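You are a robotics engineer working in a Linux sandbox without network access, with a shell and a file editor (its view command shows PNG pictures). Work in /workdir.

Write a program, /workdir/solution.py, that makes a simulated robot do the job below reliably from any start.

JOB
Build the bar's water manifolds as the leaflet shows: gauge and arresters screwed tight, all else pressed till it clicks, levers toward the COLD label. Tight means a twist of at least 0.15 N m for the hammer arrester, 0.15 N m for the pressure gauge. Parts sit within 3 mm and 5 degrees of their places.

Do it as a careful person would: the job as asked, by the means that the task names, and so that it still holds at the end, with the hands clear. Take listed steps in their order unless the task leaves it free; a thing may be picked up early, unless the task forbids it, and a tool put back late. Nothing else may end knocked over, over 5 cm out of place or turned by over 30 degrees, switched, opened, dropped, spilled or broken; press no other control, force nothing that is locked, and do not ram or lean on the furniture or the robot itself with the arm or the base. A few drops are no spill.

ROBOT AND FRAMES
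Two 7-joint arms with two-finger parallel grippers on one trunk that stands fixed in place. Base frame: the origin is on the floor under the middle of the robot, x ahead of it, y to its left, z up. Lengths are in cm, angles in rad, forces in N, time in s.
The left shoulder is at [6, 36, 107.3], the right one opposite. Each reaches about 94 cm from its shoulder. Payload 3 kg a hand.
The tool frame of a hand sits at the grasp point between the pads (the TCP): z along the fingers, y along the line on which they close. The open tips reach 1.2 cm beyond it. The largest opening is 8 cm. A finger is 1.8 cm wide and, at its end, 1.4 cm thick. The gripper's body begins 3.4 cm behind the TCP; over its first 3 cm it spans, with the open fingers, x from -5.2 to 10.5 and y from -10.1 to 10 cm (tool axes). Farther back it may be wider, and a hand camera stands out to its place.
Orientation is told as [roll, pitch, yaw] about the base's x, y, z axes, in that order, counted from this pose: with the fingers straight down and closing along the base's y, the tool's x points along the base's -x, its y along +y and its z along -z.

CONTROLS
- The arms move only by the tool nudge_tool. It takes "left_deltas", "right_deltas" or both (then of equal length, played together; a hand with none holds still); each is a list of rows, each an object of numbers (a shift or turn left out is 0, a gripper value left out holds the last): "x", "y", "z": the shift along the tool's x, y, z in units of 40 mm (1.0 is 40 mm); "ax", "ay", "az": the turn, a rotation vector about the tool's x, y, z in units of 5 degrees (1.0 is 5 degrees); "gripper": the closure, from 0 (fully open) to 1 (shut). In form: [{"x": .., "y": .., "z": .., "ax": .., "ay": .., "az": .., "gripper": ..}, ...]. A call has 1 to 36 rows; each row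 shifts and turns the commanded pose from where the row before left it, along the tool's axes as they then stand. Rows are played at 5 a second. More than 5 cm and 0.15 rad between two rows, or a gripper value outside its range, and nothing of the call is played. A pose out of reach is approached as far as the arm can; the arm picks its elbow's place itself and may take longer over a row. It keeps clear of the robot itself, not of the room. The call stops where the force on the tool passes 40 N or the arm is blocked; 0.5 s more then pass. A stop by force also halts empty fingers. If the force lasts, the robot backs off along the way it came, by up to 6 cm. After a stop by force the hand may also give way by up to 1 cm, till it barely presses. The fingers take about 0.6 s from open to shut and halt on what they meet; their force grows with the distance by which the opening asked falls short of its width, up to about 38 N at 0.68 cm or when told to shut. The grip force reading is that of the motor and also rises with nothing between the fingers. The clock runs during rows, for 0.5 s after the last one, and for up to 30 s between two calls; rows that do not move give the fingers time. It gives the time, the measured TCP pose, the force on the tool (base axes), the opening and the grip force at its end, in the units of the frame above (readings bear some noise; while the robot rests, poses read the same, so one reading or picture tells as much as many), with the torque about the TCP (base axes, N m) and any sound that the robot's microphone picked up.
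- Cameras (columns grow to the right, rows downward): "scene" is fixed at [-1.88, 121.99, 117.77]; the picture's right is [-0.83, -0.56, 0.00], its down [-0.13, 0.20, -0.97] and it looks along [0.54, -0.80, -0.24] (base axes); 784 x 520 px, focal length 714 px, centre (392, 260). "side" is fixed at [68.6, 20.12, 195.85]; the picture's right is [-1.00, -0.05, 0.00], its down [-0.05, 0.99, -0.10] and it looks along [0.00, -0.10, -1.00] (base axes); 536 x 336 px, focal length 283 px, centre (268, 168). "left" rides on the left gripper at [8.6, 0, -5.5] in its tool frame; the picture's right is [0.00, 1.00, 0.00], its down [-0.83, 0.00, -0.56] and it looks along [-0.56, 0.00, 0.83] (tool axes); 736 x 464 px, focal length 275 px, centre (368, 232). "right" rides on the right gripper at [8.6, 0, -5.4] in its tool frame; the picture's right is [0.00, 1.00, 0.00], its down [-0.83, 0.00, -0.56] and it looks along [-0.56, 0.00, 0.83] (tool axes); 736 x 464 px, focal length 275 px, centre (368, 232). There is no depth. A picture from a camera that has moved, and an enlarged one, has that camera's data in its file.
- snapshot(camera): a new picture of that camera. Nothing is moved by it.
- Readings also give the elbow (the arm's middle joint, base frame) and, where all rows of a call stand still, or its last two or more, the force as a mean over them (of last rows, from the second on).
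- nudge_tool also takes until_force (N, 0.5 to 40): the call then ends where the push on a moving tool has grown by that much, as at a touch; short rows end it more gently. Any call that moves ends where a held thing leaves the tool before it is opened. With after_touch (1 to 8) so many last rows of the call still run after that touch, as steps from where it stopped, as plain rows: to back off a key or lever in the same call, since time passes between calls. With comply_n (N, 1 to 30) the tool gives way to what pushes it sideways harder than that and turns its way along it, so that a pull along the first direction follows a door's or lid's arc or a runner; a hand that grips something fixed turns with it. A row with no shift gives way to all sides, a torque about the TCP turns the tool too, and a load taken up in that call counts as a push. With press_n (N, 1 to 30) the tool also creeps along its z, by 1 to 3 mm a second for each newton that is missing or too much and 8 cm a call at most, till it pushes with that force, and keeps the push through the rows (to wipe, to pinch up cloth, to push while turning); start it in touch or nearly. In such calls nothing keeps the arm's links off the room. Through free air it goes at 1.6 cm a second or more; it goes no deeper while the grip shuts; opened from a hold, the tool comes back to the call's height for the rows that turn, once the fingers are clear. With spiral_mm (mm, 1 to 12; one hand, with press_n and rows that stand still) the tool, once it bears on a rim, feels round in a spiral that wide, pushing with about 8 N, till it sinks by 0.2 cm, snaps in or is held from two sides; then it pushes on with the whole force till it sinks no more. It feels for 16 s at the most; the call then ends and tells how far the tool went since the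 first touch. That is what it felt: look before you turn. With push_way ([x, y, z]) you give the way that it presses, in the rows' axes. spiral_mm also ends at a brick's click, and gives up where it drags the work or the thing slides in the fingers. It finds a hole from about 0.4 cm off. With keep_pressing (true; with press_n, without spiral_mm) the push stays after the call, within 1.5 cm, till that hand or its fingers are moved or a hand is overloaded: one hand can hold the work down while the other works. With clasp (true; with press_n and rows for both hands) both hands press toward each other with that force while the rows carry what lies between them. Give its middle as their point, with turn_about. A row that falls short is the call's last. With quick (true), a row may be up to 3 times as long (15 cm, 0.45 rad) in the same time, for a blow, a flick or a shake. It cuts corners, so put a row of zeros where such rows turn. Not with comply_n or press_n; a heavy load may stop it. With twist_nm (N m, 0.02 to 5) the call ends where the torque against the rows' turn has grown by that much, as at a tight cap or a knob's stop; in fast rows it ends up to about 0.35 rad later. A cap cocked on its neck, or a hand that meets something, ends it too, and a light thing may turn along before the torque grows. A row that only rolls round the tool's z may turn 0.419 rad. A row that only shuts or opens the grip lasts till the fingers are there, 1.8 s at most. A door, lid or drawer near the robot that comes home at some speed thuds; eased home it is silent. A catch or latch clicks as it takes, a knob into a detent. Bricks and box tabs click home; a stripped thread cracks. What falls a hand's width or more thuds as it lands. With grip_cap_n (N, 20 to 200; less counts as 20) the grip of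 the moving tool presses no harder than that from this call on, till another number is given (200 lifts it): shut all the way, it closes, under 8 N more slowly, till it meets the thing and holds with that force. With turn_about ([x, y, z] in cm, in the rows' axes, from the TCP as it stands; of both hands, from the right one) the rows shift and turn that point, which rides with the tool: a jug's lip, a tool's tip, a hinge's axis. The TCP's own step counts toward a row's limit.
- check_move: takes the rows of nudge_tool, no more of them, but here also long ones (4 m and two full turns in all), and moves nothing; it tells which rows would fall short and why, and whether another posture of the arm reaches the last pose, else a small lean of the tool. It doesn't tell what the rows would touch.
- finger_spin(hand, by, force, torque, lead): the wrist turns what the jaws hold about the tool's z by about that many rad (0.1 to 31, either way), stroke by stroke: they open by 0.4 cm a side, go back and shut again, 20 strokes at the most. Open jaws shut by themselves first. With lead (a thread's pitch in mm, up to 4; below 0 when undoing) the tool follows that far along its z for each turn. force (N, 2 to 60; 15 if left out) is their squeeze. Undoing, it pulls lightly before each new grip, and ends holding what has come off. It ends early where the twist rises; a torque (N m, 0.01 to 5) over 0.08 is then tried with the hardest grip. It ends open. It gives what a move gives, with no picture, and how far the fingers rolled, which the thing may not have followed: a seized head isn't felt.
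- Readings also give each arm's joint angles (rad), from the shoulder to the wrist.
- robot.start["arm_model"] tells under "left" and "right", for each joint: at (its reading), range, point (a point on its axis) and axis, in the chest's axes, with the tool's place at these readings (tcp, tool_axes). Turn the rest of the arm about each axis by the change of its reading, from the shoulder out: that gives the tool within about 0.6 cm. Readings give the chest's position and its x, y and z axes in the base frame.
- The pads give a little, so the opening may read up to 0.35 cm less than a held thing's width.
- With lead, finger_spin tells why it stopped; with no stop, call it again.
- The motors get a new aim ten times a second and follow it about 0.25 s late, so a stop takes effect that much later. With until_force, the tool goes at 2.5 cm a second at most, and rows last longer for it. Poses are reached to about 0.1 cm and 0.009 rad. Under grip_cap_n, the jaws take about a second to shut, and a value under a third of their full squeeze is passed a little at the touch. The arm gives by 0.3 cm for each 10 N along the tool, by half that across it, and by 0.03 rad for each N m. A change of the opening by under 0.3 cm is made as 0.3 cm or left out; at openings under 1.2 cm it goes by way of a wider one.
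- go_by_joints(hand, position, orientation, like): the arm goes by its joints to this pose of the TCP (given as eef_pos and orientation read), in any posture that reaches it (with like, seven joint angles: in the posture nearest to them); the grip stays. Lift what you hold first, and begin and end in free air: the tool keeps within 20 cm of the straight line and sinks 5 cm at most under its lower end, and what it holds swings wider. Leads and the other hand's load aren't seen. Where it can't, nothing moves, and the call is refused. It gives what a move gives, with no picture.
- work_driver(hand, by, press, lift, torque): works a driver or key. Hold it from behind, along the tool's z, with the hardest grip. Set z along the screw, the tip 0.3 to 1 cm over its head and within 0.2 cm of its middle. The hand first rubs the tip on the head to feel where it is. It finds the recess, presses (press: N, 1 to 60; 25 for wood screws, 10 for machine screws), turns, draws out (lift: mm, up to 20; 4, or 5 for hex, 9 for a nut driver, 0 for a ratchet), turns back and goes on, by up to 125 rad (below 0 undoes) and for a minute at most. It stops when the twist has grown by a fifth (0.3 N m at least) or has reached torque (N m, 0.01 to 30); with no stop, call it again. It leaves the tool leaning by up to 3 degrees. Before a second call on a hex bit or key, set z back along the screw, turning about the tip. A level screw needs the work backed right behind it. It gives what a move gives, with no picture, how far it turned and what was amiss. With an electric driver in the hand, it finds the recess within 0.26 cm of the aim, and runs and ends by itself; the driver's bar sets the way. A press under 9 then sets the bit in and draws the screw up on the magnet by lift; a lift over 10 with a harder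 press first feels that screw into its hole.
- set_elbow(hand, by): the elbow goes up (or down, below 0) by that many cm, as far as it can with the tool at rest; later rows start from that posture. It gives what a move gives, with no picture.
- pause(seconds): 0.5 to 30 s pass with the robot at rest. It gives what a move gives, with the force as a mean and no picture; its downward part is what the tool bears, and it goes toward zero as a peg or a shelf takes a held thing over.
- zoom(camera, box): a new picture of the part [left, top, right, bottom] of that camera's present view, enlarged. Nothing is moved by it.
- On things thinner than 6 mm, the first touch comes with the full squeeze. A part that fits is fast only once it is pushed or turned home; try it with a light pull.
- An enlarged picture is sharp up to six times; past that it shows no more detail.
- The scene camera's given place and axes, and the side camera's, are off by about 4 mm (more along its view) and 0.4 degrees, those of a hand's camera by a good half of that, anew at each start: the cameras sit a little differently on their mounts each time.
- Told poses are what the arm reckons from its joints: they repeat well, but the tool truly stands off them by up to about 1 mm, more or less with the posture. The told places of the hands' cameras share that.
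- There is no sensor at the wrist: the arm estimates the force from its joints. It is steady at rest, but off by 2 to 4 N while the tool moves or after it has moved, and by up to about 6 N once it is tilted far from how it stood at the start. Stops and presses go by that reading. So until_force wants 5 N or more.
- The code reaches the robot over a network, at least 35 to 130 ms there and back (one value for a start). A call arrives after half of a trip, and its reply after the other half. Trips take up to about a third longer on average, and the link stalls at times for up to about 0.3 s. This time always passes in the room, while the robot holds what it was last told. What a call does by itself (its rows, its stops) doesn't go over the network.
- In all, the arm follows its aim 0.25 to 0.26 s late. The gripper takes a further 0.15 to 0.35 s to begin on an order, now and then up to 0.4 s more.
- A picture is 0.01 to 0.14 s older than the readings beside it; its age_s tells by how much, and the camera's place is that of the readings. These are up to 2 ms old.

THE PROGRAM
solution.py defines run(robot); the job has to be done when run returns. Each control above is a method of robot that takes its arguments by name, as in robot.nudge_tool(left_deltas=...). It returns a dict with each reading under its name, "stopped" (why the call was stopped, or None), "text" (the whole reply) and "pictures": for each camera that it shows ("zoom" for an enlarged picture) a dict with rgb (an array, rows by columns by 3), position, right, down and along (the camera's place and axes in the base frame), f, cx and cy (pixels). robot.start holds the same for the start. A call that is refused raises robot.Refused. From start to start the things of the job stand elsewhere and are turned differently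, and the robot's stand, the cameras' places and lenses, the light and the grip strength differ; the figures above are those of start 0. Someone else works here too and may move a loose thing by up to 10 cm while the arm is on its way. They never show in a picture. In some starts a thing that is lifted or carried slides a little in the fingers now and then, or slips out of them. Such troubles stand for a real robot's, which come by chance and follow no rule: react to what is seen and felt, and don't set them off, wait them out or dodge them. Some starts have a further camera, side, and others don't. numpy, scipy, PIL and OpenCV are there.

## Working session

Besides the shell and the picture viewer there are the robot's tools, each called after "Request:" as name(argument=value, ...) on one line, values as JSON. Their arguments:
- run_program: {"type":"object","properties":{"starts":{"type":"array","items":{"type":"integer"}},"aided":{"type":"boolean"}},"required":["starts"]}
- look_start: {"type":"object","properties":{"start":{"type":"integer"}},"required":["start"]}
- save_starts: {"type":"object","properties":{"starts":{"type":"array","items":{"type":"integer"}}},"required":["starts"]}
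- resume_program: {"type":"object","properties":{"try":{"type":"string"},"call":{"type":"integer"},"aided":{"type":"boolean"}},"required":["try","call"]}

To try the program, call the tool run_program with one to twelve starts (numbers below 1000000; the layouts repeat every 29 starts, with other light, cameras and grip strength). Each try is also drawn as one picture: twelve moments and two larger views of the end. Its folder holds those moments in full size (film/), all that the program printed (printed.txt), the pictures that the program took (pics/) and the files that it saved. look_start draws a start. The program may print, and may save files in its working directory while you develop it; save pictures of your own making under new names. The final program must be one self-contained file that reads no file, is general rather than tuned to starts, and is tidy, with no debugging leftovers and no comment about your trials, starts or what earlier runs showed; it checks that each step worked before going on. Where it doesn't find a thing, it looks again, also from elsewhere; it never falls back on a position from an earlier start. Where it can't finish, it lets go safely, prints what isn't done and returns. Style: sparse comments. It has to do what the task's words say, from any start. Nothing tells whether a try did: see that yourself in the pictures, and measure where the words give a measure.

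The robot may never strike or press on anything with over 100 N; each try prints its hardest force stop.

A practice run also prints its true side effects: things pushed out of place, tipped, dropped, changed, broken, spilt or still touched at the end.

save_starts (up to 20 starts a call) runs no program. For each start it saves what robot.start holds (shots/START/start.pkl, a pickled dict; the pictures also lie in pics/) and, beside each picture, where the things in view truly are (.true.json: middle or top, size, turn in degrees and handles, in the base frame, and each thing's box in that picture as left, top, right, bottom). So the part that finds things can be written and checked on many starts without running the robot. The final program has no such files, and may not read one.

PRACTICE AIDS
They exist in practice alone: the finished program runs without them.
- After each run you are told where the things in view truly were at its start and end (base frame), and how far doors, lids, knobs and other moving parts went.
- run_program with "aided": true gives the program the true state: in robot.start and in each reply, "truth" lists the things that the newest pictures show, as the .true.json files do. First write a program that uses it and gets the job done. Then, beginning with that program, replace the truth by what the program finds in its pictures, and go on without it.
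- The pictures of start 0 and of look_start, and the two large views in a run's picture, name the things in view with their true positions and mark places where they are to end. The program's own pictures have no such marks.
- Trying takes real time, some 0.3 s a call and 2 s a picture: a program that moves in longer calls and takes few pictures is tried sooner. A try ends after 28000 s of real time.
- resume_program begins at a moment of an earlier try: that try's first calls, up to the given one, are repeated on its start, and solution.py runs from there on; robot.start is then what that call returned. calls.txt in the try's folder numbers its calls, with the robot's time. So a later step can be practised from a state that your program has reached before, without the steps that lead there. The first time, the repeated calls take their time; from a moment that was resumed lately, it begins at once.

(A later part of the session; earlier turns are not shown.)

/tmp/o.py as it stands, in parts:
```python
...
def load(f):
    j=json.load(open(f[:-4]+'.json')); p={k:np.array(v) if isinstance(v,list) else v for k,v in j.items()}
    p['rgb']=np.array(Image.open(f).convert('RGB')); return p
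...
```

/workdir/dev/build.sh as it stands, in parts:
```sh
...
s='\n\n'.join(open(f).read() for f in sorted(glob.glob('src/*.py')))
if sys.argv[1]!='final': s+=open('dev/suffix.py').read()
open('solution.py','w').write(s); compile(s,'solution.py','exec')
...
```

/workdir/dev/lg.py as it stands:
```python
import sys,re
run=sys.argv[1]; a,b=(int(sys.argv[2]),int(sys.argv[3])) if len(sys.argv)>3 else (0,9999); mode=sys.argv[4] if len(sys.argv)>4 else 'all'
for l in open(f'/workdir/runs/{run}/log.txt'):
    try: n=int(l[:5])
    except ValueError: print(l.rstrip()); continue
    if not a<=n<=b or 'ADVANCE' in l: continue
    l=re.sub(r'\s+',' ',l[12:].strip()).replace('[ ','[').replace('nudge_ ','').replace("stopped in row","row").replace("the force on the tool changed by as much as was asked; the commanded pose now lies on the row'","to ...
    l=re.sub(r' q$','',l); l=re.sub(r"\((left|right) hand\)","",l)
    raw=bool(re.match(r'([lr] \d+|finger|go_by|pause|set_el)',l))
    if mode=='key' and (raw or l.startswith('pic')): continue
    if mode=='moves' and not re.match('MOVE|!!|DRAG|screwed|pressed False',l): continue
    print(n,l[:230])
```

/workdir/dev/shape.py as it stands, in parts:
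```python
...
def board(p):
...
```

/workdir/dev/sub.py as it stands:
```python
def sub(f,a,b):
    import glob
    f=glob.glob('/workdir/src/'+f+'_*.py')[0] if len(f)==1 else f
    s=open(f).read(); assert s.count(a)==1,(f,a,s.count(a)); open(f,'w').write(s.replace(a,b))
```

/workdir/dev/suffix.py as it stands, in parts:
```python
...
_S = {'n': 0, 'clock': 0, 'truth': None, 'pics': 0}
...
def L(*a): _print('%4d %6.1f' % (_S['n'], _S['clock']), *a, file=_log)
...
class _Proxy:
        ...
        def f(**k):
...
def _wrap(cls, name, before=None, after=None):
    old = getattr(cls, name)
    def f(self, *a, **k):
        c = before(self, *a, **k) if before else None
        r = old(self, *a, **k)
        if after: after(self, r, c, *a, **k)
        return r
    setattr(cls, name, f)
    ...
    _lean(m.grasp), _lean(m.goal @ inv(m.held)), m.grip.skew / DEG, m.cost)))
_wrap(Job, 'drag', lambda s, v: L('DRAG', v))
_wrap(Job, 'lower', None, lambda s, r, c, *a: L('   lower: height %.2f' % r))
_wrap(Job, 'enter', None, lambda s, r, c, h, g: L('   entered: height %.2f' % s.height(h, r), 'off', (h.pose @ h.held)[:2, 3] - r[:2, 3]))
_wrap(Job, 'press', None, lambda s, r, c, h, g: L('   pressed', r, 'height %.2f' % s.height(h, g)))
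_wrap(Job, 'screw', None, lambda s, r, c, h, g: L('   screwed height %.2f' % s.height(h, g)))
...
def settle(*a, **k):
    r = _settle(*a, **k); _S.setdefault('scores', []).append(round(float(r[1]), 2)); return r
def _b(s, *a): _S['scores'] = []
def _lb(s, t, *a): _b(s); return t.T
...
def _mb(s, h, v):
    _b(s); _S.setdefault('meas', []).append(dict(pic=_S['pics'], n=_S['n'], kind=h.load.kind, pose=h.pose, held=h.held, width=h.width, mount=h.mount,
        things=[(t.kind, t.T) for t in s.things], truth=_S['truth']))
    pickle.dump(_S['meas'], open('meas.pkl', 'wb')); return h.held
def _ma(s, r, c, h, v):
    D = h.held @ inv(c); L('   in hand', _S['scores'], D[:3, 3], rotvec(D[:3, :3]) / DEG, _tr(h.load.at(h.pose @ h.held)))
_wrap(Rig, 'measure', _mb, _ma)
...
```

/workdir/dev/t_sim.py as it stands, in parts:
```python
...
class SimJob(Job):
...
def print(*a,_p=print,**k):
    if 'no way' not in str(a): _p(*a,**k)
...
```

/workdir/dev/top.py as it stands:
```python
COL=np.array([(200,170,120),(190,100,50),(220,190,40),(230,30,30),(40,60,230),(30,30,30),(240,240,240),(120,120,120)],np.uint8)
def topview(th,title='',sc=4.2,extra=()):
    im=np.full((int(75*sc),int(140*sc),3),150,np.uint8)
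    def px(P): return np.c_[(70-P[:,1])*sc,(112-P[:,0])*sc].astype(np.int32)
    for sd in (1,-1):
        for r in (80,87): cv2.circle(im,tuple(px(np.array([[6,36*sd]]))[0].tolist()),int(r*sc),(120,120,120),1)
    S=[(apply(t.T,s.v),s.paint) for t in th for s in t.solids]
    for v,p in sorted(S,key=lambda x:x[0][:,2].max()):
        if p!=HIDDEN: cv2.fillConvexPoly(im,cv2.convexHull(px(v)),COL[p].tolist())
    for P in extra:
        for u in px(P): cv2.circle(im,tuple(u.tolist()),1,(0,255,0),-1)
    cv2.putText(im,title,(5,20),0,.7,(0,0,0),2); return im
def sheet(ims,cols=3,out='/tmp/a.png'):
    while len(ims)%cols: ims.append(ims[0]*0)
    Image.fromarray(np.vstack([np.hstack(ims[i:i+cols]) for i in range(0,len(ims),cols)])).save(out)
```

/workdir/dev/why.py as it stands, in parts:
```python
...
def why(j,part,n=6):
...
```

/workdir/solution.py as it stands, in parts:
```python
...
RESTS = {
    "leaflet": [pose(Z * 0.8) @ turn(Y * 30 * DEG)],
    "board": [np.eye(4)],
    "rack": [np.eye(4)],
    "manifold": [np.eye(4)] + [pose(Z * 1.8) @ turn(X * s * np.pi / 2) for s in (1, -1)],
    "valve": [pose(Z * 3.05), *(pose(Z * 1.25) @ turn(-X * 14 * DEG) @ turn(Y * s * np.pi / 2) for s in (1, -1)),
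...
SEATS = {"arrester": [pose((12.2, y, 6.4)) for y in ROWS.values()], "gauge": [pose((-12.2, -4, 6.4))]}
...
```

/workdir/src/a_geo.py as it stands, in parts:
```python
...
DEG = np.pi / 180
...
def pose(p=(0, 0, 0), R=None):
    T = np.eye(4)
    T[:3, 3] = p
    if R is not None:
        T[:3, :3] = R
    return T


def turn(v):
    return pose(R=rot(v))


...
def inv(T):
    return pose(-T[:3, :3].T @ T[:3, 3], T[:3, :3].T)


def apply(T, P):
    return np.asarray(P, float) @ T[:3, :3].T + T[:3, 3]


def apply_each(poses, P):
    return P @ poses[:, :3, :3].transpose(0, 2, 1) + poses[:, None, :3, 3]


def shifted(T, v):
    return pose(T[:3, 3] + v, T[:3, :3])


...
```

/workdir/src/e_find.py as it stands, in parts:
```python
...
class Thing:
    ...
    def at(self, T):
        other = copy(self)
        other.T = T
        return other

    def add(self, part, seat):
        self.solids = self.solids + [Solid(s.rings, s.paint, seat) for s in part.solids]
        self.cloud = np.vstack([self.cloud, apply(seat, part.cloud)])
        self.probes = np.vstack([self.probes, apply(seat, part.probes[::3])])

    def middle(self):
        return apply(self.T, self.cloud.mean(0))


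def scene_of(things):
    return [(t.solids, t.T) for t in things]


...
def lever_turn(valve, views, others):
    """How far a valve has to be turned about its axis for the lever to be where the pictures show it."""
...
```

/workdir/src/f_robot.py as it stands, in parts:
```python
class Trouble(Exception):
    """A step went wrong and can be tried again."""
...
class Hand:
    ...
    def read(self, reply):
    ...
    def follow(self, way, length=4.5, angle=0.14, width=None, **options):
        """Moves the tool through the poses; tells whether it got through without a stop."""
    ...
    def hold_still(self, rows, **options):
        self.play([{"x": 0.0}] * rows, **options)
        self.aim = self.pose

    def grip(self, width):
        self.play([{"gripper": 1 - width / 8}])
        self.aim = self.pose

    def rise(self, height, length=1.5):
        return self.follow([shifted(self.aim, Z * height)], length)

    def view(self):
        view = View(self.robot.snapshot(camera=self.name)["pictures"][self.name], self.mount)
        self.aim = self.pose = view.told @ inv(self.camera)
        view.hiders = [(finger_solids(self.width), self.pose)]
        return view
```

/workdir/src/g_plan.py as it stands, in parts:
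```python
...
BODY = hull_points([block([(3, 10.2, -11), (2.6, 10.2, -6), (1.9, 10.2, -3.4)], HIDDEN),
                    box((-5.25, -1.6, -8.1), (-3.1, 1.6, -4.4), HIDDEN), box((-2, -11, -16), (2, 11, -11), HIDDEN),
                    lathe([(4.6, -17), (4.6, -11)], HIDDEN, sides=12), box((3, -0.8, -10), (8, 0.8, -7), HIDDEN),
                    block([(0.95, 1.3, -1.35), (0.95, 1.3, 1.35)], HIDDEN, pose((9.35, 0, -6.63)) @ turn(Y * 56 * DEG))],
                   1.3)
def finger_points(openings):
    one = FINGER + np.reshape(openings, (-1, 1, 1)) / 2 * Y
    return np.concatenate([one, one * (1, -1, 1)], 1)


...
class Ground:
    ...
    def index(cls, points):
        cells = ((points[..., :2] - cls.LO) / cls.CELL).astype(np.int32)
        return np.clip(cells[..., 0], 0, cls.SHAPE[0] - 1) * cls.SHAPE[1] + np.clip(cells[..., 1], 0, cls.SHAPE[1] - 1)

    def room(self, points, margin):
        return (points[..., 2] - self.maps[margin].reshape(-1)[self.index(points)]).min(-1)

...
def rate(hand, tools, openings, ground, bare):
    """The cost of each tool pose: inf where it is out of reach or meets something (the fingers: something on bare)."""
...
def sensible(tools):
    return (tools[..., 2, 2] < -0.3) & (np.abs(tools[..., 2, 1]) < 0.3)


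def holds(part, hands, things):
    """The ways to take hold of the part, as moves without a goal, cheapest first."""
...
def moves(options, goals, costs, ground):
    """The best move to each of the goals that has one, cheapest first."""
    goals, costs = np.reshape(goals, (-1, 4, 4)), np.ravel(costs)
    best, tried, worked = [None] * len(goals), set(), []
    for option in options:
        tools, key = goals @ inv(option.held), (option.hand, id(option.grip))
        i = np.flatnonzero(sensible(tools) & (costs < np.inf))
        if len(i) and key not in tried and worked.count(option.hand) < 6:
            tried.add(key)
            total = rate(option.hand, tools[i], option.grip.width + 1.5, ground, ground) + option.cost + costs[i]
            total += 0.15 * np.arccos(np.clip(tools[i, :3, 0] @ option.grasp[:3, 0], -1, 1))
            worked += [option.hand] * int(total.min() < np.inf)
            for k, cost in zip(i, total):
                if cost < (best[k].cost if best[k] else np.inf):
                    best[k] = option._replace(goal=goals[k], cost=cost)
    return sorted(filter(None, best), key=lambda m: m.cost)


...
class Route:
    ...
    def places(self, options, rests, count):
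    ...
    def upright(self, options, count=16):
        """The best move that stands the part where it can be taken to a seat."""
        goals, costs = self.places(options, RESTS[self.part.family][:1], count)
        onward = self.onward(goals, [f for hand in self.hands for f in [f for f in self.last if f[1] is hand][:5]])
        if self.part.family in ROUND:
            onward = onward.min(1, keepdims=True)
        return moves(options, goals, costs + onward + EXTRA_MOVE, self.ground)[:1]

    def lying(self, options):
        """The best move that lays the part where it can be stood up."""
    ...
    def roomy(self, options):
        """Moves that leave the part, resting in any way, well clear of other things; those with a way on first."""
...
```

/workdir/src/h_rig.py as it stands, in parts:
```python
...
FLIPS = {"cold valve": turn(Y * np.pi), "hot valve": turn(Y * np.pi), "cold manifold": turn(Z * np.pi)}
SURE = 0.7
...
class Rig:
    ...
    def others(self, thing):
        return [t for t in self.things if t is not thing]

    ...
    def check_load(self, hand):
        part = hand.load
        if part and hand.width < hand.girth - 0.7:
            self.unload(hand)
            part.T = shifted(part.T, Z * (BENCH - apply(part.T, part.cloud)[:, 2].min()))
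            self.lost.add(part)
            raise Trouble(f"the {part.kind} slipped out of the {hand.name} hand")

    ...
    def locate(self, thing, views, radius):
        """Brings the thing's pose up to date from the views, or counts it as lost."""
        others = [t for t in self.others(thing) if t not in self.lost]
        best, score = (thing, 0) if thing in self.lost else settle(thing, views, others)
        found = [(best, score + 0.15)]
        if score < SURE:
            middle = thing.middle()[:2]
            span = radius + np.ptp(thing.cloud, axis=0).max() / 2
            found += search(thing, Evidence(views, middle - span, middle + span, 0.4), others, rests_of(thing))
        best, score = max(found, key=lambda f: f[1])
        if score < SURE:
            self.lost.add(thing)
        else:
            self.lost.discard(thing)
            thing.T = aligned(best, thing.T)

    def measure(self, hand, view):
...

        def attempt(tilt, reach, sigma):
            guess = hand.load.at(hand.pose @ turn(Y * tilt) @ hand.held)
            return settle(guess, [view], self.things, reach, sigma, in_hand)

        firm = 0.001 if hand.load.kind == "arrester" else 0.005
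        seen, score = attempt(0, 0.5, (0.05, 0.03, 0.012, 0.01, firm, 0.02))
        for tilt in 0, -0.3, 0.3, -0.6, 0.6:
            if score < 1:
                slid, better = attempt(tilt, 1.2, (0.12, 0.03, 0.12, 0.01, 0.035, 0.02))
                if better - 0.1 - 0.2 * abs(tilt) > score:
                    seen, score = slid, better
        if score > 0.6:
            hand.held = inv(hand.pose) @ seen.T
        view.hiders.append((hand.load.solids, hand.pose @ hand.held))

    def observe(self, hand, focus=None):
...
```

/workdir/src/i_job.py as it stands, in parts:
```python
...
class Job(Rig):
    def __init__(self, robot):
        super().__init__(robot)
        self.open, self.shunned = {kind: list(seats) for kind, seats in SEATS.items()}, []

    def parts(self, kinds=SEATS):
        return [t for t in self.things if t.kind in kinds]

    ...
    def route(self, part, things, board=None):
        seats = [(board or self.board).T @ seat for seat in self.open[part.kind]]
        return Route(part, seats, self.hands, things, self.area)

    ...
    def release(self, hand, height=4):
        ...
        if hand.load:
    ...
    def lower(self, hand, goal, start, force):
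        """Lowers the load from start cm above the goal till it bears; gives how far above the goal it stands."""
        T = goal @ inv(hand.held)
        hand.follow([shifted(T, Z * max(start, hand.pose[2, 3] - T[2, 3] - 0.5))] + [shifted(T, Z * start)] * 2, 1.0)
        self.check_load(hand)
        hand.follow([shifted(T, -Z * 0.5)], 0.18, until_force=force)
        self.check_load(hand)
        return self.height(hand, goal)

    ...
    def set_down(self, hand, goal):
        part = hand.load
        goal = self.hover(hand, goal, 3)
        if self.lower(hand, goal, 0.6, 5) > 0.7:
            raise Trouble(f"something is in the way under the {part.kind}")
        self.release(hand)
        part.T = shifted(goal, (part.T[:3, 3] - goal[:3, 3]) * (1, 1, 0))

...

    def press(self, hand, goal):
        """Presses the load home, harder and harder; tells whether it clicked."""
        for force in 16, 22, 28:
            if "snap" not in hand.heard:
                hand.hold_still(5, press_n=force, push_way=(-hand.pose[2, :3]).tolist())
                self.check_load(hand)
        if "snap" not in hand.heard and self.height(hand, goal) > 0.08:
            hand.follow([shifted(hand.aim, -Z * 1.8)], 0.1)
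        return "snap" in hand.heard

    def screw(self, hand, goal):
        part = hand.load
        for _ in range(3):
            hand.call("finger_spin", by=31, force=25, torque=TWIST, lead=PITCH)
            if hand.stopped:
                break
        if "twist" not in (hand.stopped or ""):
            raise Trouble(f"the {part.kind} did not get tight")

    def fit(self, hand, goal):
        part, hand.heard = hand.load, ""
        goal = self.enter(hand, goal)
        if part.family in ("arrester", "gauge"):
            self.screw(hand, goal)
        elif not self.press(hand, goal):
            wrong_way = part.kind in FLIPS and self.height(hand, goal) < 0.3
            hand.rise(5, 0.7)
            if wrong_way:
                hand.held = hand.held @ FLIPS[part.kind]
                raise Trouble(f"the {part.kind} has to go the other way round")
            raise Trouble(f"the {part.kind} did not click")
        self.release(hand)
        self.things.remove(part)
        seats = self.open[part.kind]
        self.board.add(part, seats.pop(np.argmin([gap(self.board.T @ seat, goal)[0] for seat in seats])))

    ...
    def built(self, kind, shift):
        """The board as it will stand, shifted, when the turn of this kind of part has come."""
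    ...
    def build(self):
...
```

```bash
cd /workdir; python - <<'E'
exec(open('/workdir/dev/sub.py').read())
sub('g','''            total = rate(option.hand, tools[i], option.grip.width + 1.5, ground, ground) + option.cost + costs[i]
''','''            total = rate(option.hand, tools[i], option.grip.width + option.grip.slack, ground, ground)
            total += option.cost + costs[i]
''')
sub('h','''        def attempt(tilt, reach, sigma):
            guess = hand.load.at(hand.pose @ turn(Y * tilt) @ hand.held)
            return settle(guess, [view], self.things, reach, sigma, in_hand)

        firm = 0.001 if hand.load.kind == "arrester" else 0.005
        seen, score = attempt(0, 0.5, (0.05, 0.03, 0.012, 0.01, firm, 0.02))
        for tilt in 0, -0.3, 0.3, -0.6, 0.6:
            if score < 1:
                slid, better = attempt(tilt, 1.2, (0.12, 0.03, 0.12, 0.01, 0.035, 0.02))
                if better - 0.1 - 0.2 * abs(tilt) > score:
                    seen, score = slid, better
        if score > 0.6:
            hand.held = inv(hand.pose) @ seen.T
        view.hiders.append((hand.load.solids, hand.pose @ hand.held))
''','''        def attempt(tilt, sag, reach, sigma):
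            guess = shifted(hand.pose @ turn(Y * tilt) @ hand.held, -Z * sag)
            return fit(part.solids, guess, [view], sigma, reach, scene_of(self.things), in_hand)

        part = hand.load
        T, share, count = attempt(0, 0, 0.5, (0.05, 0.03, 0.012, 0.01, 0.001 if part.kind == "arrester" else 0.005, 0.02))
        for tilt, sag in (0, 0), (-0.3, 0), (0.3, 0), (0, 1.5), (0, -1.5), (-0.6, 0), (0.6, 0):
            if share < (0.65 if abs(tilt) + abs(sag) < 0.5 else 0.5):
                slid = attempt(tilt, sag, 1.2, (0.12, 0.03, 0.12, 0.01, 0.035, 0.02))
                if slid[1] > max(share, 0.45) and slid[1] * slid[2] > 1.22 * share * count + 3:
                    T, share, count = slid
        if share < 0.3:
            raise Trouble(f"the {part.kind} does not sit in the {hand.name} hand as it should")
        hand.held = inv(hand.pose) @ T
        if part.family == "valve" and abs(hand.held[2, 2]) > 0.95:
            angle = lever_turn(part.at(T), [view], self.things)
            if abs(angle) > 15 * DEG:
                hand.held = hand.held @ turn(Z * angle)
                raise Trouble(f"the {part.kind}'s lever is not where it should be")
        view.hiders.append((part.solids, T))
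''')
sub('h','''        best, score = max(found, key=lambda f: f[1])
        if score < SURE:
''','''        best, score = max(found, key=lambda f: f[1])
        angle = lever_turn(best, views, others) if thing.family == "valve" and abs(best.T[2, 2]) > 0.9 else 0
        if angle:
            best, score = settle(best.at(best.T @ turn(Z * angle)), views, others)
        if score < SURE:
''')
sub('i','''        hand.follow([shifted(T, Z * max(start, hand.pose[2, 3] - T[2, 3] - 0.5))] + [shifted(T, Z * start)] * 2, 1.0)
        self.check_load(hand)
        hand.follow([shifted(T, -Z * 0.5)], 0.18, until_force=force)
        self.check_load(hand)
''','''        above = shifted(T, Z * max(start, hand.pose[2, 3] - T[2, 3] - 0.5))
        if hand.follow([above] + [shifted(T, Z * start)] * 2, 0.5, until_force=10):
            self.check_load(hand)
            hand.follow([shifted(T, -Z * 0.5)], 0.18, until_force=force)
        self.check_load(hand)
''')
s=open('src/i_job.py').read()
a=s.index('    def press(self'); b=s.index('    def screw(')
s=s[:a]+'''    def press_on_top(self, hand, goal):
        """Lets go of the load in its seat, presses it with the shut fingertips, and takes hold of it again."""
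        grasp, height = hand.pose, np.clip(self.height(hand, goal), 0, 1)
        top = np.r_[grasp[:2, 3], apply(goal, hand.load.cloud)[:, 2].max()]
        on_top = pose(top - 1.2 * grasp[:3, 2], grasp[:3, :3])
        hand.grip(hand.girth + 1.5)
        hand.follow([shifted(grasp, Z * (on_top[2, 3] - grasp[2, 3] + 2)), shifted(on_top, Z * 2)], 1.0)
        hand.grip(0)
        hand.follow([shifted(on_top, -Z * 2)], 0.2)
        hand.follow([shifted(on_top, Z * 2)], 1.0)
        if "snap" not in hand.heard:
            grasp = shifted(goal @ inv(hand.held), Z * height)
            hand.grip(hand.girth + 1.5)
            hand.follow([shifted(grasp, Z * (on_top[2, 3] - grasp[2, 3] + 2)), grasp], 0.5, until_force=9)
            hand.grip(0)
            self.check_load(hand)

    def press(self, hand, goal):
        """Presses the load home, harder and harder, till it clicks; or else takes it off again."""
        part = hand.load
        may_be_reversed = part.kind in FLIPS and self.height(hand, goal) < 0.35
        for force in 16, 22, 28:
            if "snap" not in hand.heard:
                hand.hold_still(5, press_n=force, push_way=(-hand.pose[2, :3]).tolist())
                self.check_load(hand)
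        if "snap" not in hand.heard and (part in self.reversed or not may_be_reversed):
            self.press_on_top(hand, goal)
        if "snap" in hand.heard:
            return
        if not hand.follow([shifted(hand.aim, Z * 4)], 0.3, until_force=14):
            print(f"the {part.kind} did not click, but it holds fast")
            return self.press_on_top(hand, goal)
        if may_be_reversed:
            hand.held = hand.held @ FLIPS[part.kind]
            self.reversed.add(part)
        raise Trouble(f"the {part.kind} did not click" + may_be_reversed * ": it has to go the other way round")

'''+s[b:]
a=s.index('        if part.family in ("arrester", "gauge"):'); b=s.index('        self.release(hand)\n        self.things.remove(part)')
s=s[:a]+'''        (self.screw if part.family in ("arrester", "gauge") else self.press)(hand, goal)
'''+s[b:]
s=s.replace('''self.open, self.shunned = {kind: list(seats) for kind, seats in SEATS.items()}, []''','''self.open, self.shunned, self.reversed = {kind: list(seats) for kind, seats in SEATS.items()}, [], set()''')
open('src/i_job.py','w').write(s)
sub('dev/suffix.py',"L('   pressed', r, 'height","L('   pressed', 'snap' in h.heard, 'height")
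sub('dev/suffix.py',"def _b(s, *a)","""_fit = fit
def fit(*a, **k):
    r = _fit(*a, **k); _S.setdefault('fits', []).append('%.2fx%d' % r[1:]); return r
def _b(s, *a)""")
sub('dev/suffix.py',"    _b(s); _S.setdefault('meas'","    _S['fits'] = []; _S.setdefault('meas'")
sub('dev/suffix.py',"L('   in hand', _S['scores'],","L('   in hand', ' '.join(_S['fits']),")
sub('dev/suffix.py',"_wrap(Job, 'drag',","_wrap(Job, 'press_on_top', lambda *a: L('   ON TOP'))\n_wrap(Job, 'drag',")
E
grep -h -A4 "MOVE.*manifold.*lean.*" runs/023_start4/log.txt | head -0; python dev/lg.py 023_start6 31 66 all | cut -c1-150; python dev/t_sim.py 9
```

```text
31 pic 14 left
31 find gauge [1.04, 0.49, 0.65, 0.46] [[51.5, -33.6, 76.2]]
31 find arrester [1.17, 1.18, 0.46, 0.49, 0.35] [[56.1, -44.2, 75.3], [89.1, -35.5, 75.3]]
31 find cold valve [1.11, 1.06, 1.01, 0.55, 0.45, 0.5] [[53.9, 24.6, 75.2], [51.5, 44.7, 75.2], [84.3, 28.1, 75.2]]
31 find hot valve [1.06, 1.1, 1.04, 0.52, 0.53, 0.52] [[52.5, 12.9, 75.2], [47.6, 1.7, 75.2], [53.0, 34.2, 75.2]]
31 mounts [(array([0.16, -0.04, -0.05]), array([0.11, 0.1 , 0.07])), (array([0.18, -0.17, 0.09]), array([0.1 , 0.08, -0.01]))]
31 MOVE right cold manifold [59.43 -6.86 76.47] -> [69.36 -6.14 75.8 ] lean 0>0 skew 0 cost 0.0
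32 l 22 [36.03, 65.93, 108.3] F [0.3, -0.8, 0.9] w 8.0 q [-0.04 -0.5 -0.68 2.43 -0.34 1.13 -0.51]
33 r 20 [59.34, -6.73, 84.24] F [1.1, 0.8, 0.7] w 8.0 q [0.77 0.53 -0.27 1.99 0.22 0.65 0.38]
34 pic 15 right
34 locate cold manifold [1.12] [59.48 -6.72 76.47] moved [0.05 0.14 0. ] 0.2 TRUE [0.02 0.02 0. ] tilt 0/0
35 r 4 [59.42, -6.78, 83.35] F [2.1, -1.7, 1.6] w 3.08
36 r 9 {uf: 9} [59.42, -6.79, 79.34] F [2.8, 1.9, 0.4] w 3.08 q [0.74 0.63 -0.23 1.97 0.25 0.57 0.34]
37 r 1 [59.41, -6.78, 79.37] F [2.5, 0.8, 0.0] w 1.58
38 r 4 [59.38, -6.75, 82.84] F [3.7, 0.2, -4.9] w 1.58
39 r 10 [69.42, -6.1, 83.27] F [0.7, -2.0, -4.5] w 1.58 q [0.66 0.78 -0.26 1.56 0.25 0.83 0.31]
40 pic 16 right
40 in hand [1.27] [-0.02 0.03 -0.02] [0.19 -0.17 -0.17] TRUE [0.08 -0.09 -0.04] tilt 0/0
40 locate board [1.24] [73.36 -6.03 74.93] moved [0.01 0.14 0. ] 0.1 TRUE [0.03 -0.05 0.05] tilt 0/0
41 r 3 [69.37, -5.99, 82.34] F [2.1, 1.2, -3.1] w 1.58
42 r 10 {uf: 6} [69.4, -5.99, 81.3] F [2.3, -0.5, -1.2] w 1.58 q [0.65 0.82 -0.25 1.55 0.25 0.8 0.31] STOP row 10 : touchs line, as far along as
42 lower: height 0.17
42 entered: height 0.17 off [0.07 0.04]
43 r 5 {'press_n': 16, 'push_way': [-0.0, -0.0, 1.0]} [69.42, -5.96, 81.28] F [-1.0, -2.2, 11.9] w 1.58
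44 r 5 {'press_n': 22, 'push_way': [-0.0, -0.0, 1.0]} [69.44, -5.95, 81.11] F [-3.3, -3.7, 17.6] w 1.58
45 r 5 {'press_n': 28, 'push_way': [0.0, -0.0, 1.0]} [69.44, -5.94, 81.11] F [-6.1, -4.6, 22.9] w 1.58
45 pressed False height -0.02
46 r 8 [69.33, -5.98, 84.72] F [1.7, -1.1, -4.2] w 1.58
46 !! the cold manifold has to go the other way round
47 r 13 [56.0, -24.01, 82.39] F [1.7, -1.5, -3.7] w 1.58 q [0.54 0.37 -0.28 2.33 0.24 0.47 -0.2 ]
48 pic 17 right
48 in hand [1.14] [0.02 0.01 -0.02] [0.05 -0.11 0.11] TRUE [0.04 -0.07 0.04] tilt 1/0
49 r 4 [56.1, -24.0, 80.0] F [2.1, 0.5, -2.1] w 1.58
50 r 7 {uf: 5} [56.07, -24.02, 79.33] F [1.5, -0.8, -3.0] w 1.58 q STOP row 7 : touchs line, as far along as t
50 lower: height 0.02
51 r 1 [56.08, -24.02, 79.22] F [2.1, 0.9, 1.0] w 3.08
52 r 3 [56.05, -24.02, 83.17] F [3.3, -0.8, -2.7] w 3.08
52 MOVE right cold manifold [56.09 -23.99 76.47] -> [69.37 -6.02 75.8 ] lean 0>0 skew 0 cost 0.4
53 r 29 [56.02, -24.07, 84.35] F [2.2, -1.1, -1.4] w 8.0 q [-0.03 0.31 0.25 2.34 -0.16 0.5 -3.06]
54 pic 18 right
54 locate cold manifold [1.1] [56.07 -24.07 76.47] moved [-0.02 -0.08 0. ] 0.1 TRUE [0.03 0.07 0. ] tilt 0/0
55 r 4 [56.14, -23.97, 83.32] F [0.7, 0.2, 0.8] w 3.04
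56 r 9 {uf: 9} [56.13, -24.08, 79.36] F [2.9, -0.8, 0.0] w 3.04 q [-0.01 0.44 0.21 2.32 -0.22 0.4 -3.01]
57 r 1 [56.2, -24.07, 79.38] F [2.0, -1.7, -0.3] w 1.58
58 r 4 [56.13, -24.11, 82.83] F [2.4, -1.9, -2.5] w 1.58
59 r 35 [69.36, -5.9, 83.35] F [0.7, 0.3, -4.3] w 1.58 q [0.61 0.77 -0.2 1.57 0.18 0.82 0.34]
60 pic 19 right
60 in hand [1.28] [0. 0.03 -0.02] [0.02 -0.15 -0.1 ] TRUE [0.03 -0.09 0.02] tilt 0/0
60 locate board [1.25] [73.36 -6.02 74.93] moved [-0. 0.01 0. ] 0.0 TRUE [0.03 -0.06 0.05] tilt 0/0
61 r 3 [69.34, -6.09, 82.36] F [1.3, -0.6, -4.0] w 1.58
62 r 10 {uf: 6} [69.36, -6.03, 81.27] F [3.0, 0.4, -3.3] w 1.58 q [0.6 0.81 -0.19 1.56 0.19 0.79 0.35] STOP row 9 : touchs line, as far along as t
62 lower: height 0.14
62 entered: height 0.14 off [0.01 -0. ]
63 r 5 {'press_n': 16, 'push_way': [0.0, 0.0, 1.0]} [69.41, -5.96, 81.26] F [1.8, -1.1, 12.3] w 1.58
64 r 5 {'press_n': 22, 'push_way': [0.0, 0.0, 1.0]} [69.39, -5.95, 81.17] F [-2.9, -3.4, 17.5] w 1.58 q HEARD snap
64 pressed True height 0.04
65 r 1 [69.39, -5.94, 81.18] F [4.1, 0.2, -0.3] w 3.08
66 r 3 [69.34, -6.03, 83.97] F [2.7, -0.8, -2.2] w 3.08
66 MOVE left hot manifold [69.09 31.85 75.8 ] -> [54.83 -19.09 74. ] lean 24>66 skew 0 cost 6.4
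9 moves 7 12s {'arrester': 1, 'cold valve': 3, 'cold stub': 3, 'hot valve': 3, 'hot stub': 3} | r:aa~-52 48>42 up 11.8, l:cv= 40>40 lay 11.8, l:hm 42>48 up 5.4, l:hm 12>12 FIT 0.7, DRAG [-8. -2.]
```

```bash
cd /workdir; python - <<'E'
exec(open('/workdir/dev/sub.py').read())
sub('i','''        if not hand.follow([shifted(hand.aim, Z * 4)], 0.3, until_force=14):
            print(f"the {part.kind} did not click, but it holds fast")
            return self.press_on_top(hand, goal)
        if may_be_reversed:
            hand.held = hand.held @ FLIPS[part.kind]
            self.reversed.add(part)
        raise Trouble(f"the {part.kind} did not click" + may_be_reversed * ": it has to go the other way round")
''','''        if may_be_reversed:
            hand.rise(5, 0.7)
            hand.held = hand.held @ FLIPS[part.kind]
            self.reversed.add(part)
            raise Trouble(f"the {part.kind} has to go the other way round")
        if hand.follow([shifted(hand.aim, Z * 4)], 0.3, until_force=14):
            raise Trouble(f"the {part.kind} did not click")
        print(f"the {part.kind} did not click, but it holds fast")
        self.press_on_top(hand, goal)
''')
E
cat > /tmp/t6.py <<'E'
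import sys
exec(open('/workdir/dev/why.py').read().split("if __name__=='__main__':")[0])
j=SimJob(9); j.n=0; p=[t for t in j.parts(['arrester']) if t.middle()[0]<70][0]
def dr(shift):
    fixed=[j.leaflet,j.rack]; sweep=[Thing("board", shifted(j.board.T, s * shift)) for s in np.linspace(0, 1, 5)]
    later=[j.built(p.kind,shift)]+sweep
    o=j.holds(p,j.others(p)); print(len(o),[(m.hand.name,m.cost,m.grip.slack,m.grasp[2,:3]) for m in o[:3]])
    r=j.route(p,j.others(p)+later,later[0]); print(len(r.last),r.upright(o),r.lying(o),[len(x) for x in r.roomy(o)])
    G,C=r.places(o,RESTS['arrester'][1:],10); G=G.reshape(-1,4,4)
    for m in o:
        T=G@inv(m.held); print(sensible(T).sum(),r.ground.room(apply_each(T,finger_points([m.grip.width+m.grip.slack])[0]),.25).max(),r.ground.room(apply_each(T,BODY),.75).max(),T[:,2,3].min(),m.grasp[2,3])
    raise Stop
j.drag=dr
try: j.build()
except Stop: pass
E
python /tmp/t6.py
```

```text
3 [('right', np.float64(2.1509300675309126), 1.5, array([ 0.5 ,  0.  , -0.87])), ('left', np.float64(2.3245839950256544), 1.5, array([ 0.67,  0.  , -0.74])), ('left', np.float64(2.3699187681230494), 1.5, array([ 0.5 ,  0.  , -0.87]))]
2 [] [] [0, 0]
0 -2.62639634933268 -16.17166234887678 74.85076951545868 75.70923048454132
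0 -2.4018645134041208 -14.865454158662295 74.84600866370415 75.71399133629585
0 -2.62639634933268 -16.17166234887678 74.85076951545868 75.70923048454132
```

```bash
cd /workdir; wc -l src/*.py dev/*.py dev/*.sh; cat src/a_geo.py src/b_arm.py src/d_parts.py
```

```text
   130 src/a_geo.py
    46 src/b_arm.py
   156 src/c_fit.py
    91 src/d_parts.py
   203 src/e_find.py
    82 src/f_robot.py
   381 src/g_plan.py
   217 src/h_rig.py
   312 src/i_job.py
    58 dev/base0.py
    26 dev/data.py
    14 dev/ent.py
    51 dev/ex.py
    52 dev/exp12.py
    12 dev/lg.py
    14 dev/lib.py
    12 dev/mont.py
    30 dev/ov.py
    16 dev/pic.py
    16 dev/pp.py
   100 dev/shape.py
     4 dev/sub.py
   107 dev/suffix.py
    23 dev/t_find.py
    28 dev/t_plan.py
    23 dev/t_sim.py
    15 dev/top.py
    41 dev/why.py
     9 dev/build.sh
  2269 total
from collections import namedtuple
from copy import copy
from functools import lru_cache
from itertools import islice, product

import cv2
import numpy as np
from scipy import ndimage
from scipy.spatial.transform import Rotation

X, Y, Z = np.eye(3)
DOWN = np.diag([-1.0, 1.0, -1.0])
DEG = np.pi / 180


def unit(v):
    return v / np.linalg.norm(v, axis=-1, keepdims=True)


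def rot(v):
    return cv2.Rodrigues(np.asarray(v, float))[0]


def rotvec(R):
    return Rotation.from_matrix(R).as_rotvec()


def pose(p=(0, 0, 0), R=None):
    T = np.eye(4)
    T[:3, 3] = p
    if R is not None:
        T[:3, :3] = R
    return T


def turn(v):
    return pose(R=rot(v))


def flat(x, y, z, yaw):
    return pose((x, y, z), rot(Z * yaw))


def inv(T):
    return pose(-T[:3, :3].T @ T[:3, 3], T[:3, :3].T)


def apply(T, P):
    return np.asarray(P, float) @ T[:3, :3].T + T[:3, 3]


def apply_each(poses, P):
    return P @ poses[:, :3, :3].transpose(0, 2, 1) + poses[:, None, :3, 3]


def shifted(T, v):
    return pose(T[:3, 3] + v, T[:3, :3])


def nudged(T, x):
    """T shifted by x[:3] and turned about its own origin by x[3:], both in the parent's axes."""
    return pose(T[:3, 3] + x[:3], rot(x[3:6]) @ T[:3, :3])


def gap(A, B):
    return np.linalg.norm(A[:3, 3] - B[:3, 3]), np.linalg.norm(rotvec(A[:3, :3].T @ B[:3, :3]))


def between(A, B, s):
    return nudged(A, s * np.r_[B[:3, 3] - A[:3, 3], rotvec(B[:3, :3] @ A[:3, :3].T)])


def wrap(a):
    return (a + np.pi) % (2 * np.pi) - np.pi


def heading(v):
    return np.arctan2(v[1], v[0])


class Solid:
    """A convex solid lofted through rings of points."""

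    def __init__(self, rings, paint, at=np.eye(4)):
        self.rings = rings = apply(at, np.array(rings, float))
        m, k = rings.shape[:2]
        self.paint, self.v = paint, rings.reshape(-1, 3)
        self.centre = self.v.mean(0)
        self.radius = np.linalg.norm(self.v - self.centre, axis=1).max()
        i, j = np.divmod(np.arange((m - 1) * k), k)
        nxt = i * k + (j + 1) % k
        corners = np.vstack([np.c_[i * k + j, nxt, nxt + k], [0, k // 3, 2 * k // 3],
                             np.array([0, k // 3, 2 * k // 3]) + (m - 1) * k])
        a, b, c = self.v[corners.T]
        n = unit(np.cross(b - a, c - a))
        self.n = n * np.sign(((a - self.centre) * n).sum(1))[:, None]
        self.d = (self.n * a).sum(1)
        along = np.c_[i * k + j, i * k + j + k, i * k + j, i * k + (j - 1) % k]
        i, j = np.divmod(np.arange(m * k), k)
        sides = (m - 1) * k
        around = np.c_[i * k + j, i * k + (j + 1) % k, np.where(i == 0, sides, (i - 1) * k + j),
                       np.where(i == m - 1, sides + 1, i * k + j)]
        self.edges = np.vstack([along, around])
        self.sharp = np.r_[np.full(len(along), k <= 8), np.ones(len(around), bool)]

    def hit(self, origin, rays):
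        out = np.full(len(rays), np.inf)
        to = self.centre - origin
        near = np.flatnonzero(to @ to - (rays @ to) ** 2 < self.radius ** 2)
        if len(near):
            slope = rays[near] @ self.n.T
            t = (self.d - self.n @ origin) / np.where(slope == 0, 1e-12, slope)
            enter = np.where(slope < 0, t, -np.inf).max(1)
            leave = np.where(slope >= 0, t, np.inf).min(1)
            out[near] = np.where((enter < leave) & (enter > 0), enter, np.inf)
        return out


def lathe(profile, paint, at=np.eye(4), sides=32):
    a = np.arange(sides) * 2 * np.pi / sides
    return Solid([np.c_[r * np.cos(a), r * np.sin(a), np.full(sides, z)] for r, z in profile], paint, at)


def block(profile, paint, at=np.eye(4)):
    return Solid([[(x, y, z), (-x, y, z), (-x, -y, z), (x, -y, z)] for x, y, z in profile], paint, at)


def box(lo, hi, paint):
    (x, y, z), mid = (np.array(hi) - lo) / 2, (np.array(hi) + lo) / 2
    return block([(x, y, -z), (x, y, z)], paint, pose(mid))
LIMITS = np.array([[-2.862, 2.862], [-1.728, 1.728], [-2.862, 2.862], [0.105, 3.037], [-2.862, 2.862],
                   [-0.576, 3.124], [-3.648, 2.077]])
UPPER, FORE, HAND = np.array([8.25, 0, 31.6]), np.array([-8.25, 0, 38.4]), np.array([-8.8, 0, 20.7])
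ROLLS = np.arange(LIMITS[6, 0] + 0.15, LIMITS[6, 1] - 0.15, 0.05)


def dot(a, b):
    return (a * b).sum(-1)


def postures(tools, shoulder, side):
    """The best posture for each tool pose: its cost (inf if out of reach), joints, and ball centres along the arm."""
    mirror = np.array([1, -side, 1.0])
    R = tools[:, :3, :3] * mirror * mirror[:, None]
    c, s = np.cos(ROLLS)[:, None], np.sin(ROLLS)[:, None]
    x, y, z3 = R[:, None, :, 0], R[:, None, :, 1], R[:, None, :, 2]
    x3, y3 = c * x - s * y, s * x + c * y
    wrist = ((tools[:, :3, 3] - shoulder) * mirror)[:, None] - HAND[0] * x3 - HAND[2] * z3
    d = np.linalg.norm(wrist, axis=-1)
    a, b = np.linalg.norm(UPPER), np.linalg.norm(FORE)
    bend = np.arccos(np.clip((d * d - a * a - b * b) / (2 * a * b), -1, 1))
    q4 = bend + np.arctan2(UPPER[0], UPPER[2]) - np.arctan2(FORE[0], FORE[2])
    along = (FORE[2] + UPPER[0] * np.sin(q4) + UPPER[2] * np.cos(q4)) / d
    u = wrist / d[..., None]
    ux, uz = dot(u, x3), dot(u, z3)
    ratio = along / np.hypot(ux, uz)
    q6 = wrap(np.arctan2(-ux, uz) - np.arccos(np.clip(ratio, -1, 1)))
    z2 = np.cos(q6)[..., None] * z3 - np.sin(q6)[..., None] * x3
    y2 = unit(np.cross(u, z2) + 1e-9)
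    x2 = np.cross(y2, z2)
    q5 = np.arctan2(-dot(y3, x2), dot(y3, y2))
    c, s = np.cos(q4)[..., None], np.sin(q4)[..., None]
    x1, z1 = c * x2 + s * z2, c * z2 - s * x2
    flip = np.where(z1[..., 0] - x1[..., 2] < 0, -1, 1)
    q1, q2 = np.arctan2(flip * z1[..., 1], flip * z1[..., 0]), flip * np.arccos(np.clip(z1[..., 2], -1, 1))
    q3 = np.arctan2(flip * y2[..., 2], -flip * x1[..., 2])
    q = np.stack([q1, q2, q3, q4, q5, q6, ROLLS + 0 * q1], -1)
    room = np.minimum(q - LIMITS[:, 0], LIMITS[:, 1] - q)
    cost = (np.maximum(0, 0.45 - room) ** 2).sum(-1) * 12 + 2.5 * y2[..., 2] ** 2 + 0.3 * q5 ** 2
    cost = cost + 0.25 * np.maximum(0, d - 67.5) ** 2
    cost[(room.min(-1) < 0.08) | (d > 71.3) | (np.abs(ratio) > 1) | (x2[..., 2] > 0.3)] = np.inf
    i = np.arange(len(tools)), cost.argmin(1)
    wrist, z2, y3, x3, z3 = wrist[i], z2[i], y3[i], x3[i], z3[:, 0]
    balls = [wrist + k * y3 for k in (-7, 0, 7)] + [wrist - 12 * z2 + k * y3 for k in (-5, 5)]
    balls += [wrist - k * z2 for k in (22, 30, 38)] + [wrist + HAND[0] * x3 + k * z3 for k in (-3, 3)]
    return cost[i], q[i], np.stack(balls, 1) * mirror + shoulder
BENCH = 74.0
ALONG_X, ALONG_Y = turn(Y * np.pi / 2), turn(-X * np.pi / 2)


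def valve_solids(paint):
    return [lathe([(1.24, -1), (1.24, 1)], BRASS), lathe([(1.2, -2.25), (1.2, 2.25)], BRASS),
            lathe([(1.26, 2.25), (1.26, 3.05)], paint), lathe([(1.26, -3.05), (1.26, -2.25)], paint),
            lathe([(0.85, -3.055), (0.85, 3.055)], DARK), lathe([(0.46, 1), (0.46, 1.8)], BRASS, ALONG_Y, 16),
            block([(0.4, 1.6, 1.8), (0.5, 1.7, 1.95), (0.5, 1.7, 2.35), (0.4, 1.6, 2.5)], paint, ALONG_Y)]


def manifold_solids(paint, start, clamps, nipples):
    pipe, end = pose(Z * 2.15) @ ALONG_X, 15.13
    solids = [lathe([(1.42, start + 0.5), (1.42, end - 0.5)], COPPER, pipe),
              lathe([(1.27, start), (1.52, start + 0.25), (1.52, start + 1.2)], COPPER, pipe),
              lathe([(1.52, end - 1.2), (1.52, end - 0.25), (1.27, end)], COPPER, pipe)]
    solids += [block([(0.9, 1.8, 0), (0.9, 1.8, 3.65), (0.7, 1.6, 3.85)], paint, pose(X * x)) for x in clamps]
    solids += [lathe([(0.79, 2.15), (0.79, 6.45), (0.67, 6.6)], COPPER, pose(X * x)) for x in OUTLETS]
    for x in nipples:
        solids += [lathe([(1.1, 3.3), (1.1, 4.41), (0.95, 4.56)], BRASS, flat(x, 0, 0, np.pi / 2), 6),
                   lathe([(0.6, 4.56), (0.6, 5.5), (0.48, 5.9)], BRASS, pose(X * x), 16)]
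    return solids


def board_solids():
    solids = [box((-18, -8.5, 0), (18, 8.5, 1.8), WOOD), box((-2.5, -8.15, 1.8), (2.5, -6.35, 1.83), BLUE),
              box((-15.5, 2.9, 1.8), (-10.5, 5.1, 1.83), RED)]
    for paint, x, y in SOCKETS:
        for s in (-1, 1):
            for a, b, at in ((0.2, 2.26, (x + s * 1.16, y, 0)), (1.36, 0.2, (x, y + s * 2.06, 0))):
                solids.append(block([(a, b, 1.8), (a, b, 2.38), (a - 0.12, b - 0.12, 2.5)], paint, pose(at)))
    return solids


def stub_solids(paint, at=np.eye(4)):
    return [lathe([(0.78, 0), (0.78, 7.1)], paint, at), lathe([(0.9, 7.1), (0.9, 8.2), (0.7, 8.4)], BLACK, at)]


OUTLETS = (-5.5, 0, 5.5)
SOCKETS = (BLUE, -8.8, -4), (BLUE, 8.8, -4), (RED, -2.75, 4), (RED, 8.8, 4)
HOLES = [(BLUE if (i + j) % 2 else RED, pose((6 * i - 6, 6 * j - 3, 0.8))) for i in range(3) for j in range(2)]
RACK = box((-9, -5.5, 0), (9, 5.5, 3), WOOD)
SOLIDS = {
    "board": board_solids(),
    "leaflet": [box((0, -21, 0), (0.1, 21, 30), WHITE), box((0.05, -23, -2), (0.15, 23, 30), WOOD)],
    "rack": [RACK],
    "full rack": [RACK] + [s for paint, at in HOLES for s in stub_solids(paint, at)],
    "cold manifold": manifold_solids(BLUE, -15.13, (-8.8, 8.8), (-12.2, 12.2)),
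    "hot manifold": manifold_solids(RED, -8.57, (-2.75, 8.8), (12.2,)),
    "cold valve": valve_solids(BLUE),
    "hot valve": valve_solids(RED),
    "cold stub": stub_solids(BLUE),
    "hot stub": stub_solids(RED),
    "arrester": [lathe([(0.9, 1.5), (1.26, 2.4), (1.26, 7.6), (1.15, 8.0), (0.8, 8.2)], COPPER),
                 lathe([(1.29, 1.49), (1.29, 1.51)], COPPER), lathe([(1.29, 0), (1.29, 1.5)], BRASS),
                 lathe([(0.7, -0.005), (0.7, 1)], HIDDEN, sides=16)],
    "gauge": [lathe([(1.3, 0), (1.3, 1.5)], HIDDEN, sides=16),
              lathe([(2.1, 1.5), (2.3, 1.7), (2.3, 3.52), (2.15, 3.72)], BLACK), lathe([(2.05, 3.6), (2.05, 3.74)], WHITE)],
}
# The ways in which each can rest on a level surface; for parts, upright comes first.
RESTS = {
    "leaflet": [pose(Z * 0.8) @ turn(Y * 30 * DEG)],
    "board": [np.eye(4)],
    "rack": [np.eye(4)],
    "manifold": [np.eye(4)] + [pose(Z * 1.8) @ turn(X * s * np.pi / 2) for s in (1, -1)],
    "valve": [pose(Z * 3.05), *(pose(Z * 1.25) @ turn(-X * 14 * DEG) @ turn(Y * s * np.pi / 2) for s in (1, -1)),
              pose(Z * 3.05) @ turn(Y * np.pi)],
    "stub": [np.eye(4), pose(Z * 0.82) @ ALONG_X],
    "arrester": [np.eye(4), pose(Z * 1.28) @ ALONG_X],
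    "gauge": [np.eye(4), pose(Z * 2.3) @ ALONG_X, pose(Z * 3.74) @ turn(X * np.pi)],
}
ROUND = ("stub", "arrester", "gauge")
ROWS = {"cold": -4, "hot": 4}
SEATS = {"arrester": [pose((12.2, y, 6.4)) for y in ROWS.values()], "gauge": [pose((-12.2, -4, 6.4))]}
for row, y in ROWS.items():
    SEATS[row + " manifold"] = [pose((0, y, 1.8))]
    SEATS[row + " valve"] = [flat(x, y, 9.45, np.pi) for x in OUTLETS]
    SEATS[row + " stub"] = [pose((x, y, 10.4)) for x in OUTLETS]


def finger_solids(width):
    def ring(z, x, inner, outer):
        return [(x, inner, z), (-x, inner, z), (-x, outer, z), (x, outer, z)]

    rings = ((ring(1.35, 1.05, -0.2, 1.3), ring(-0.8, 1.05, -0.2, 1.7)),
             (ring(-0.8, 1.05, 0, 1.7), ring(-2.4, 1.2, 0.4, 2.9)),
             (ring(-2.4, 1.2, 0.1, 2.9), ring(-4.4, 1.2, -0.1, 2.9)))
    return [Solid(r, HIDDEN, turn(Z * a) @ pose(Y * width / 2)) for r in rings for a in (0, np.pi)] + [PALM]


PALM = box((-1.9, -10.2, -5), (1.9, 10.2, -3.4), HIDDEN)
```

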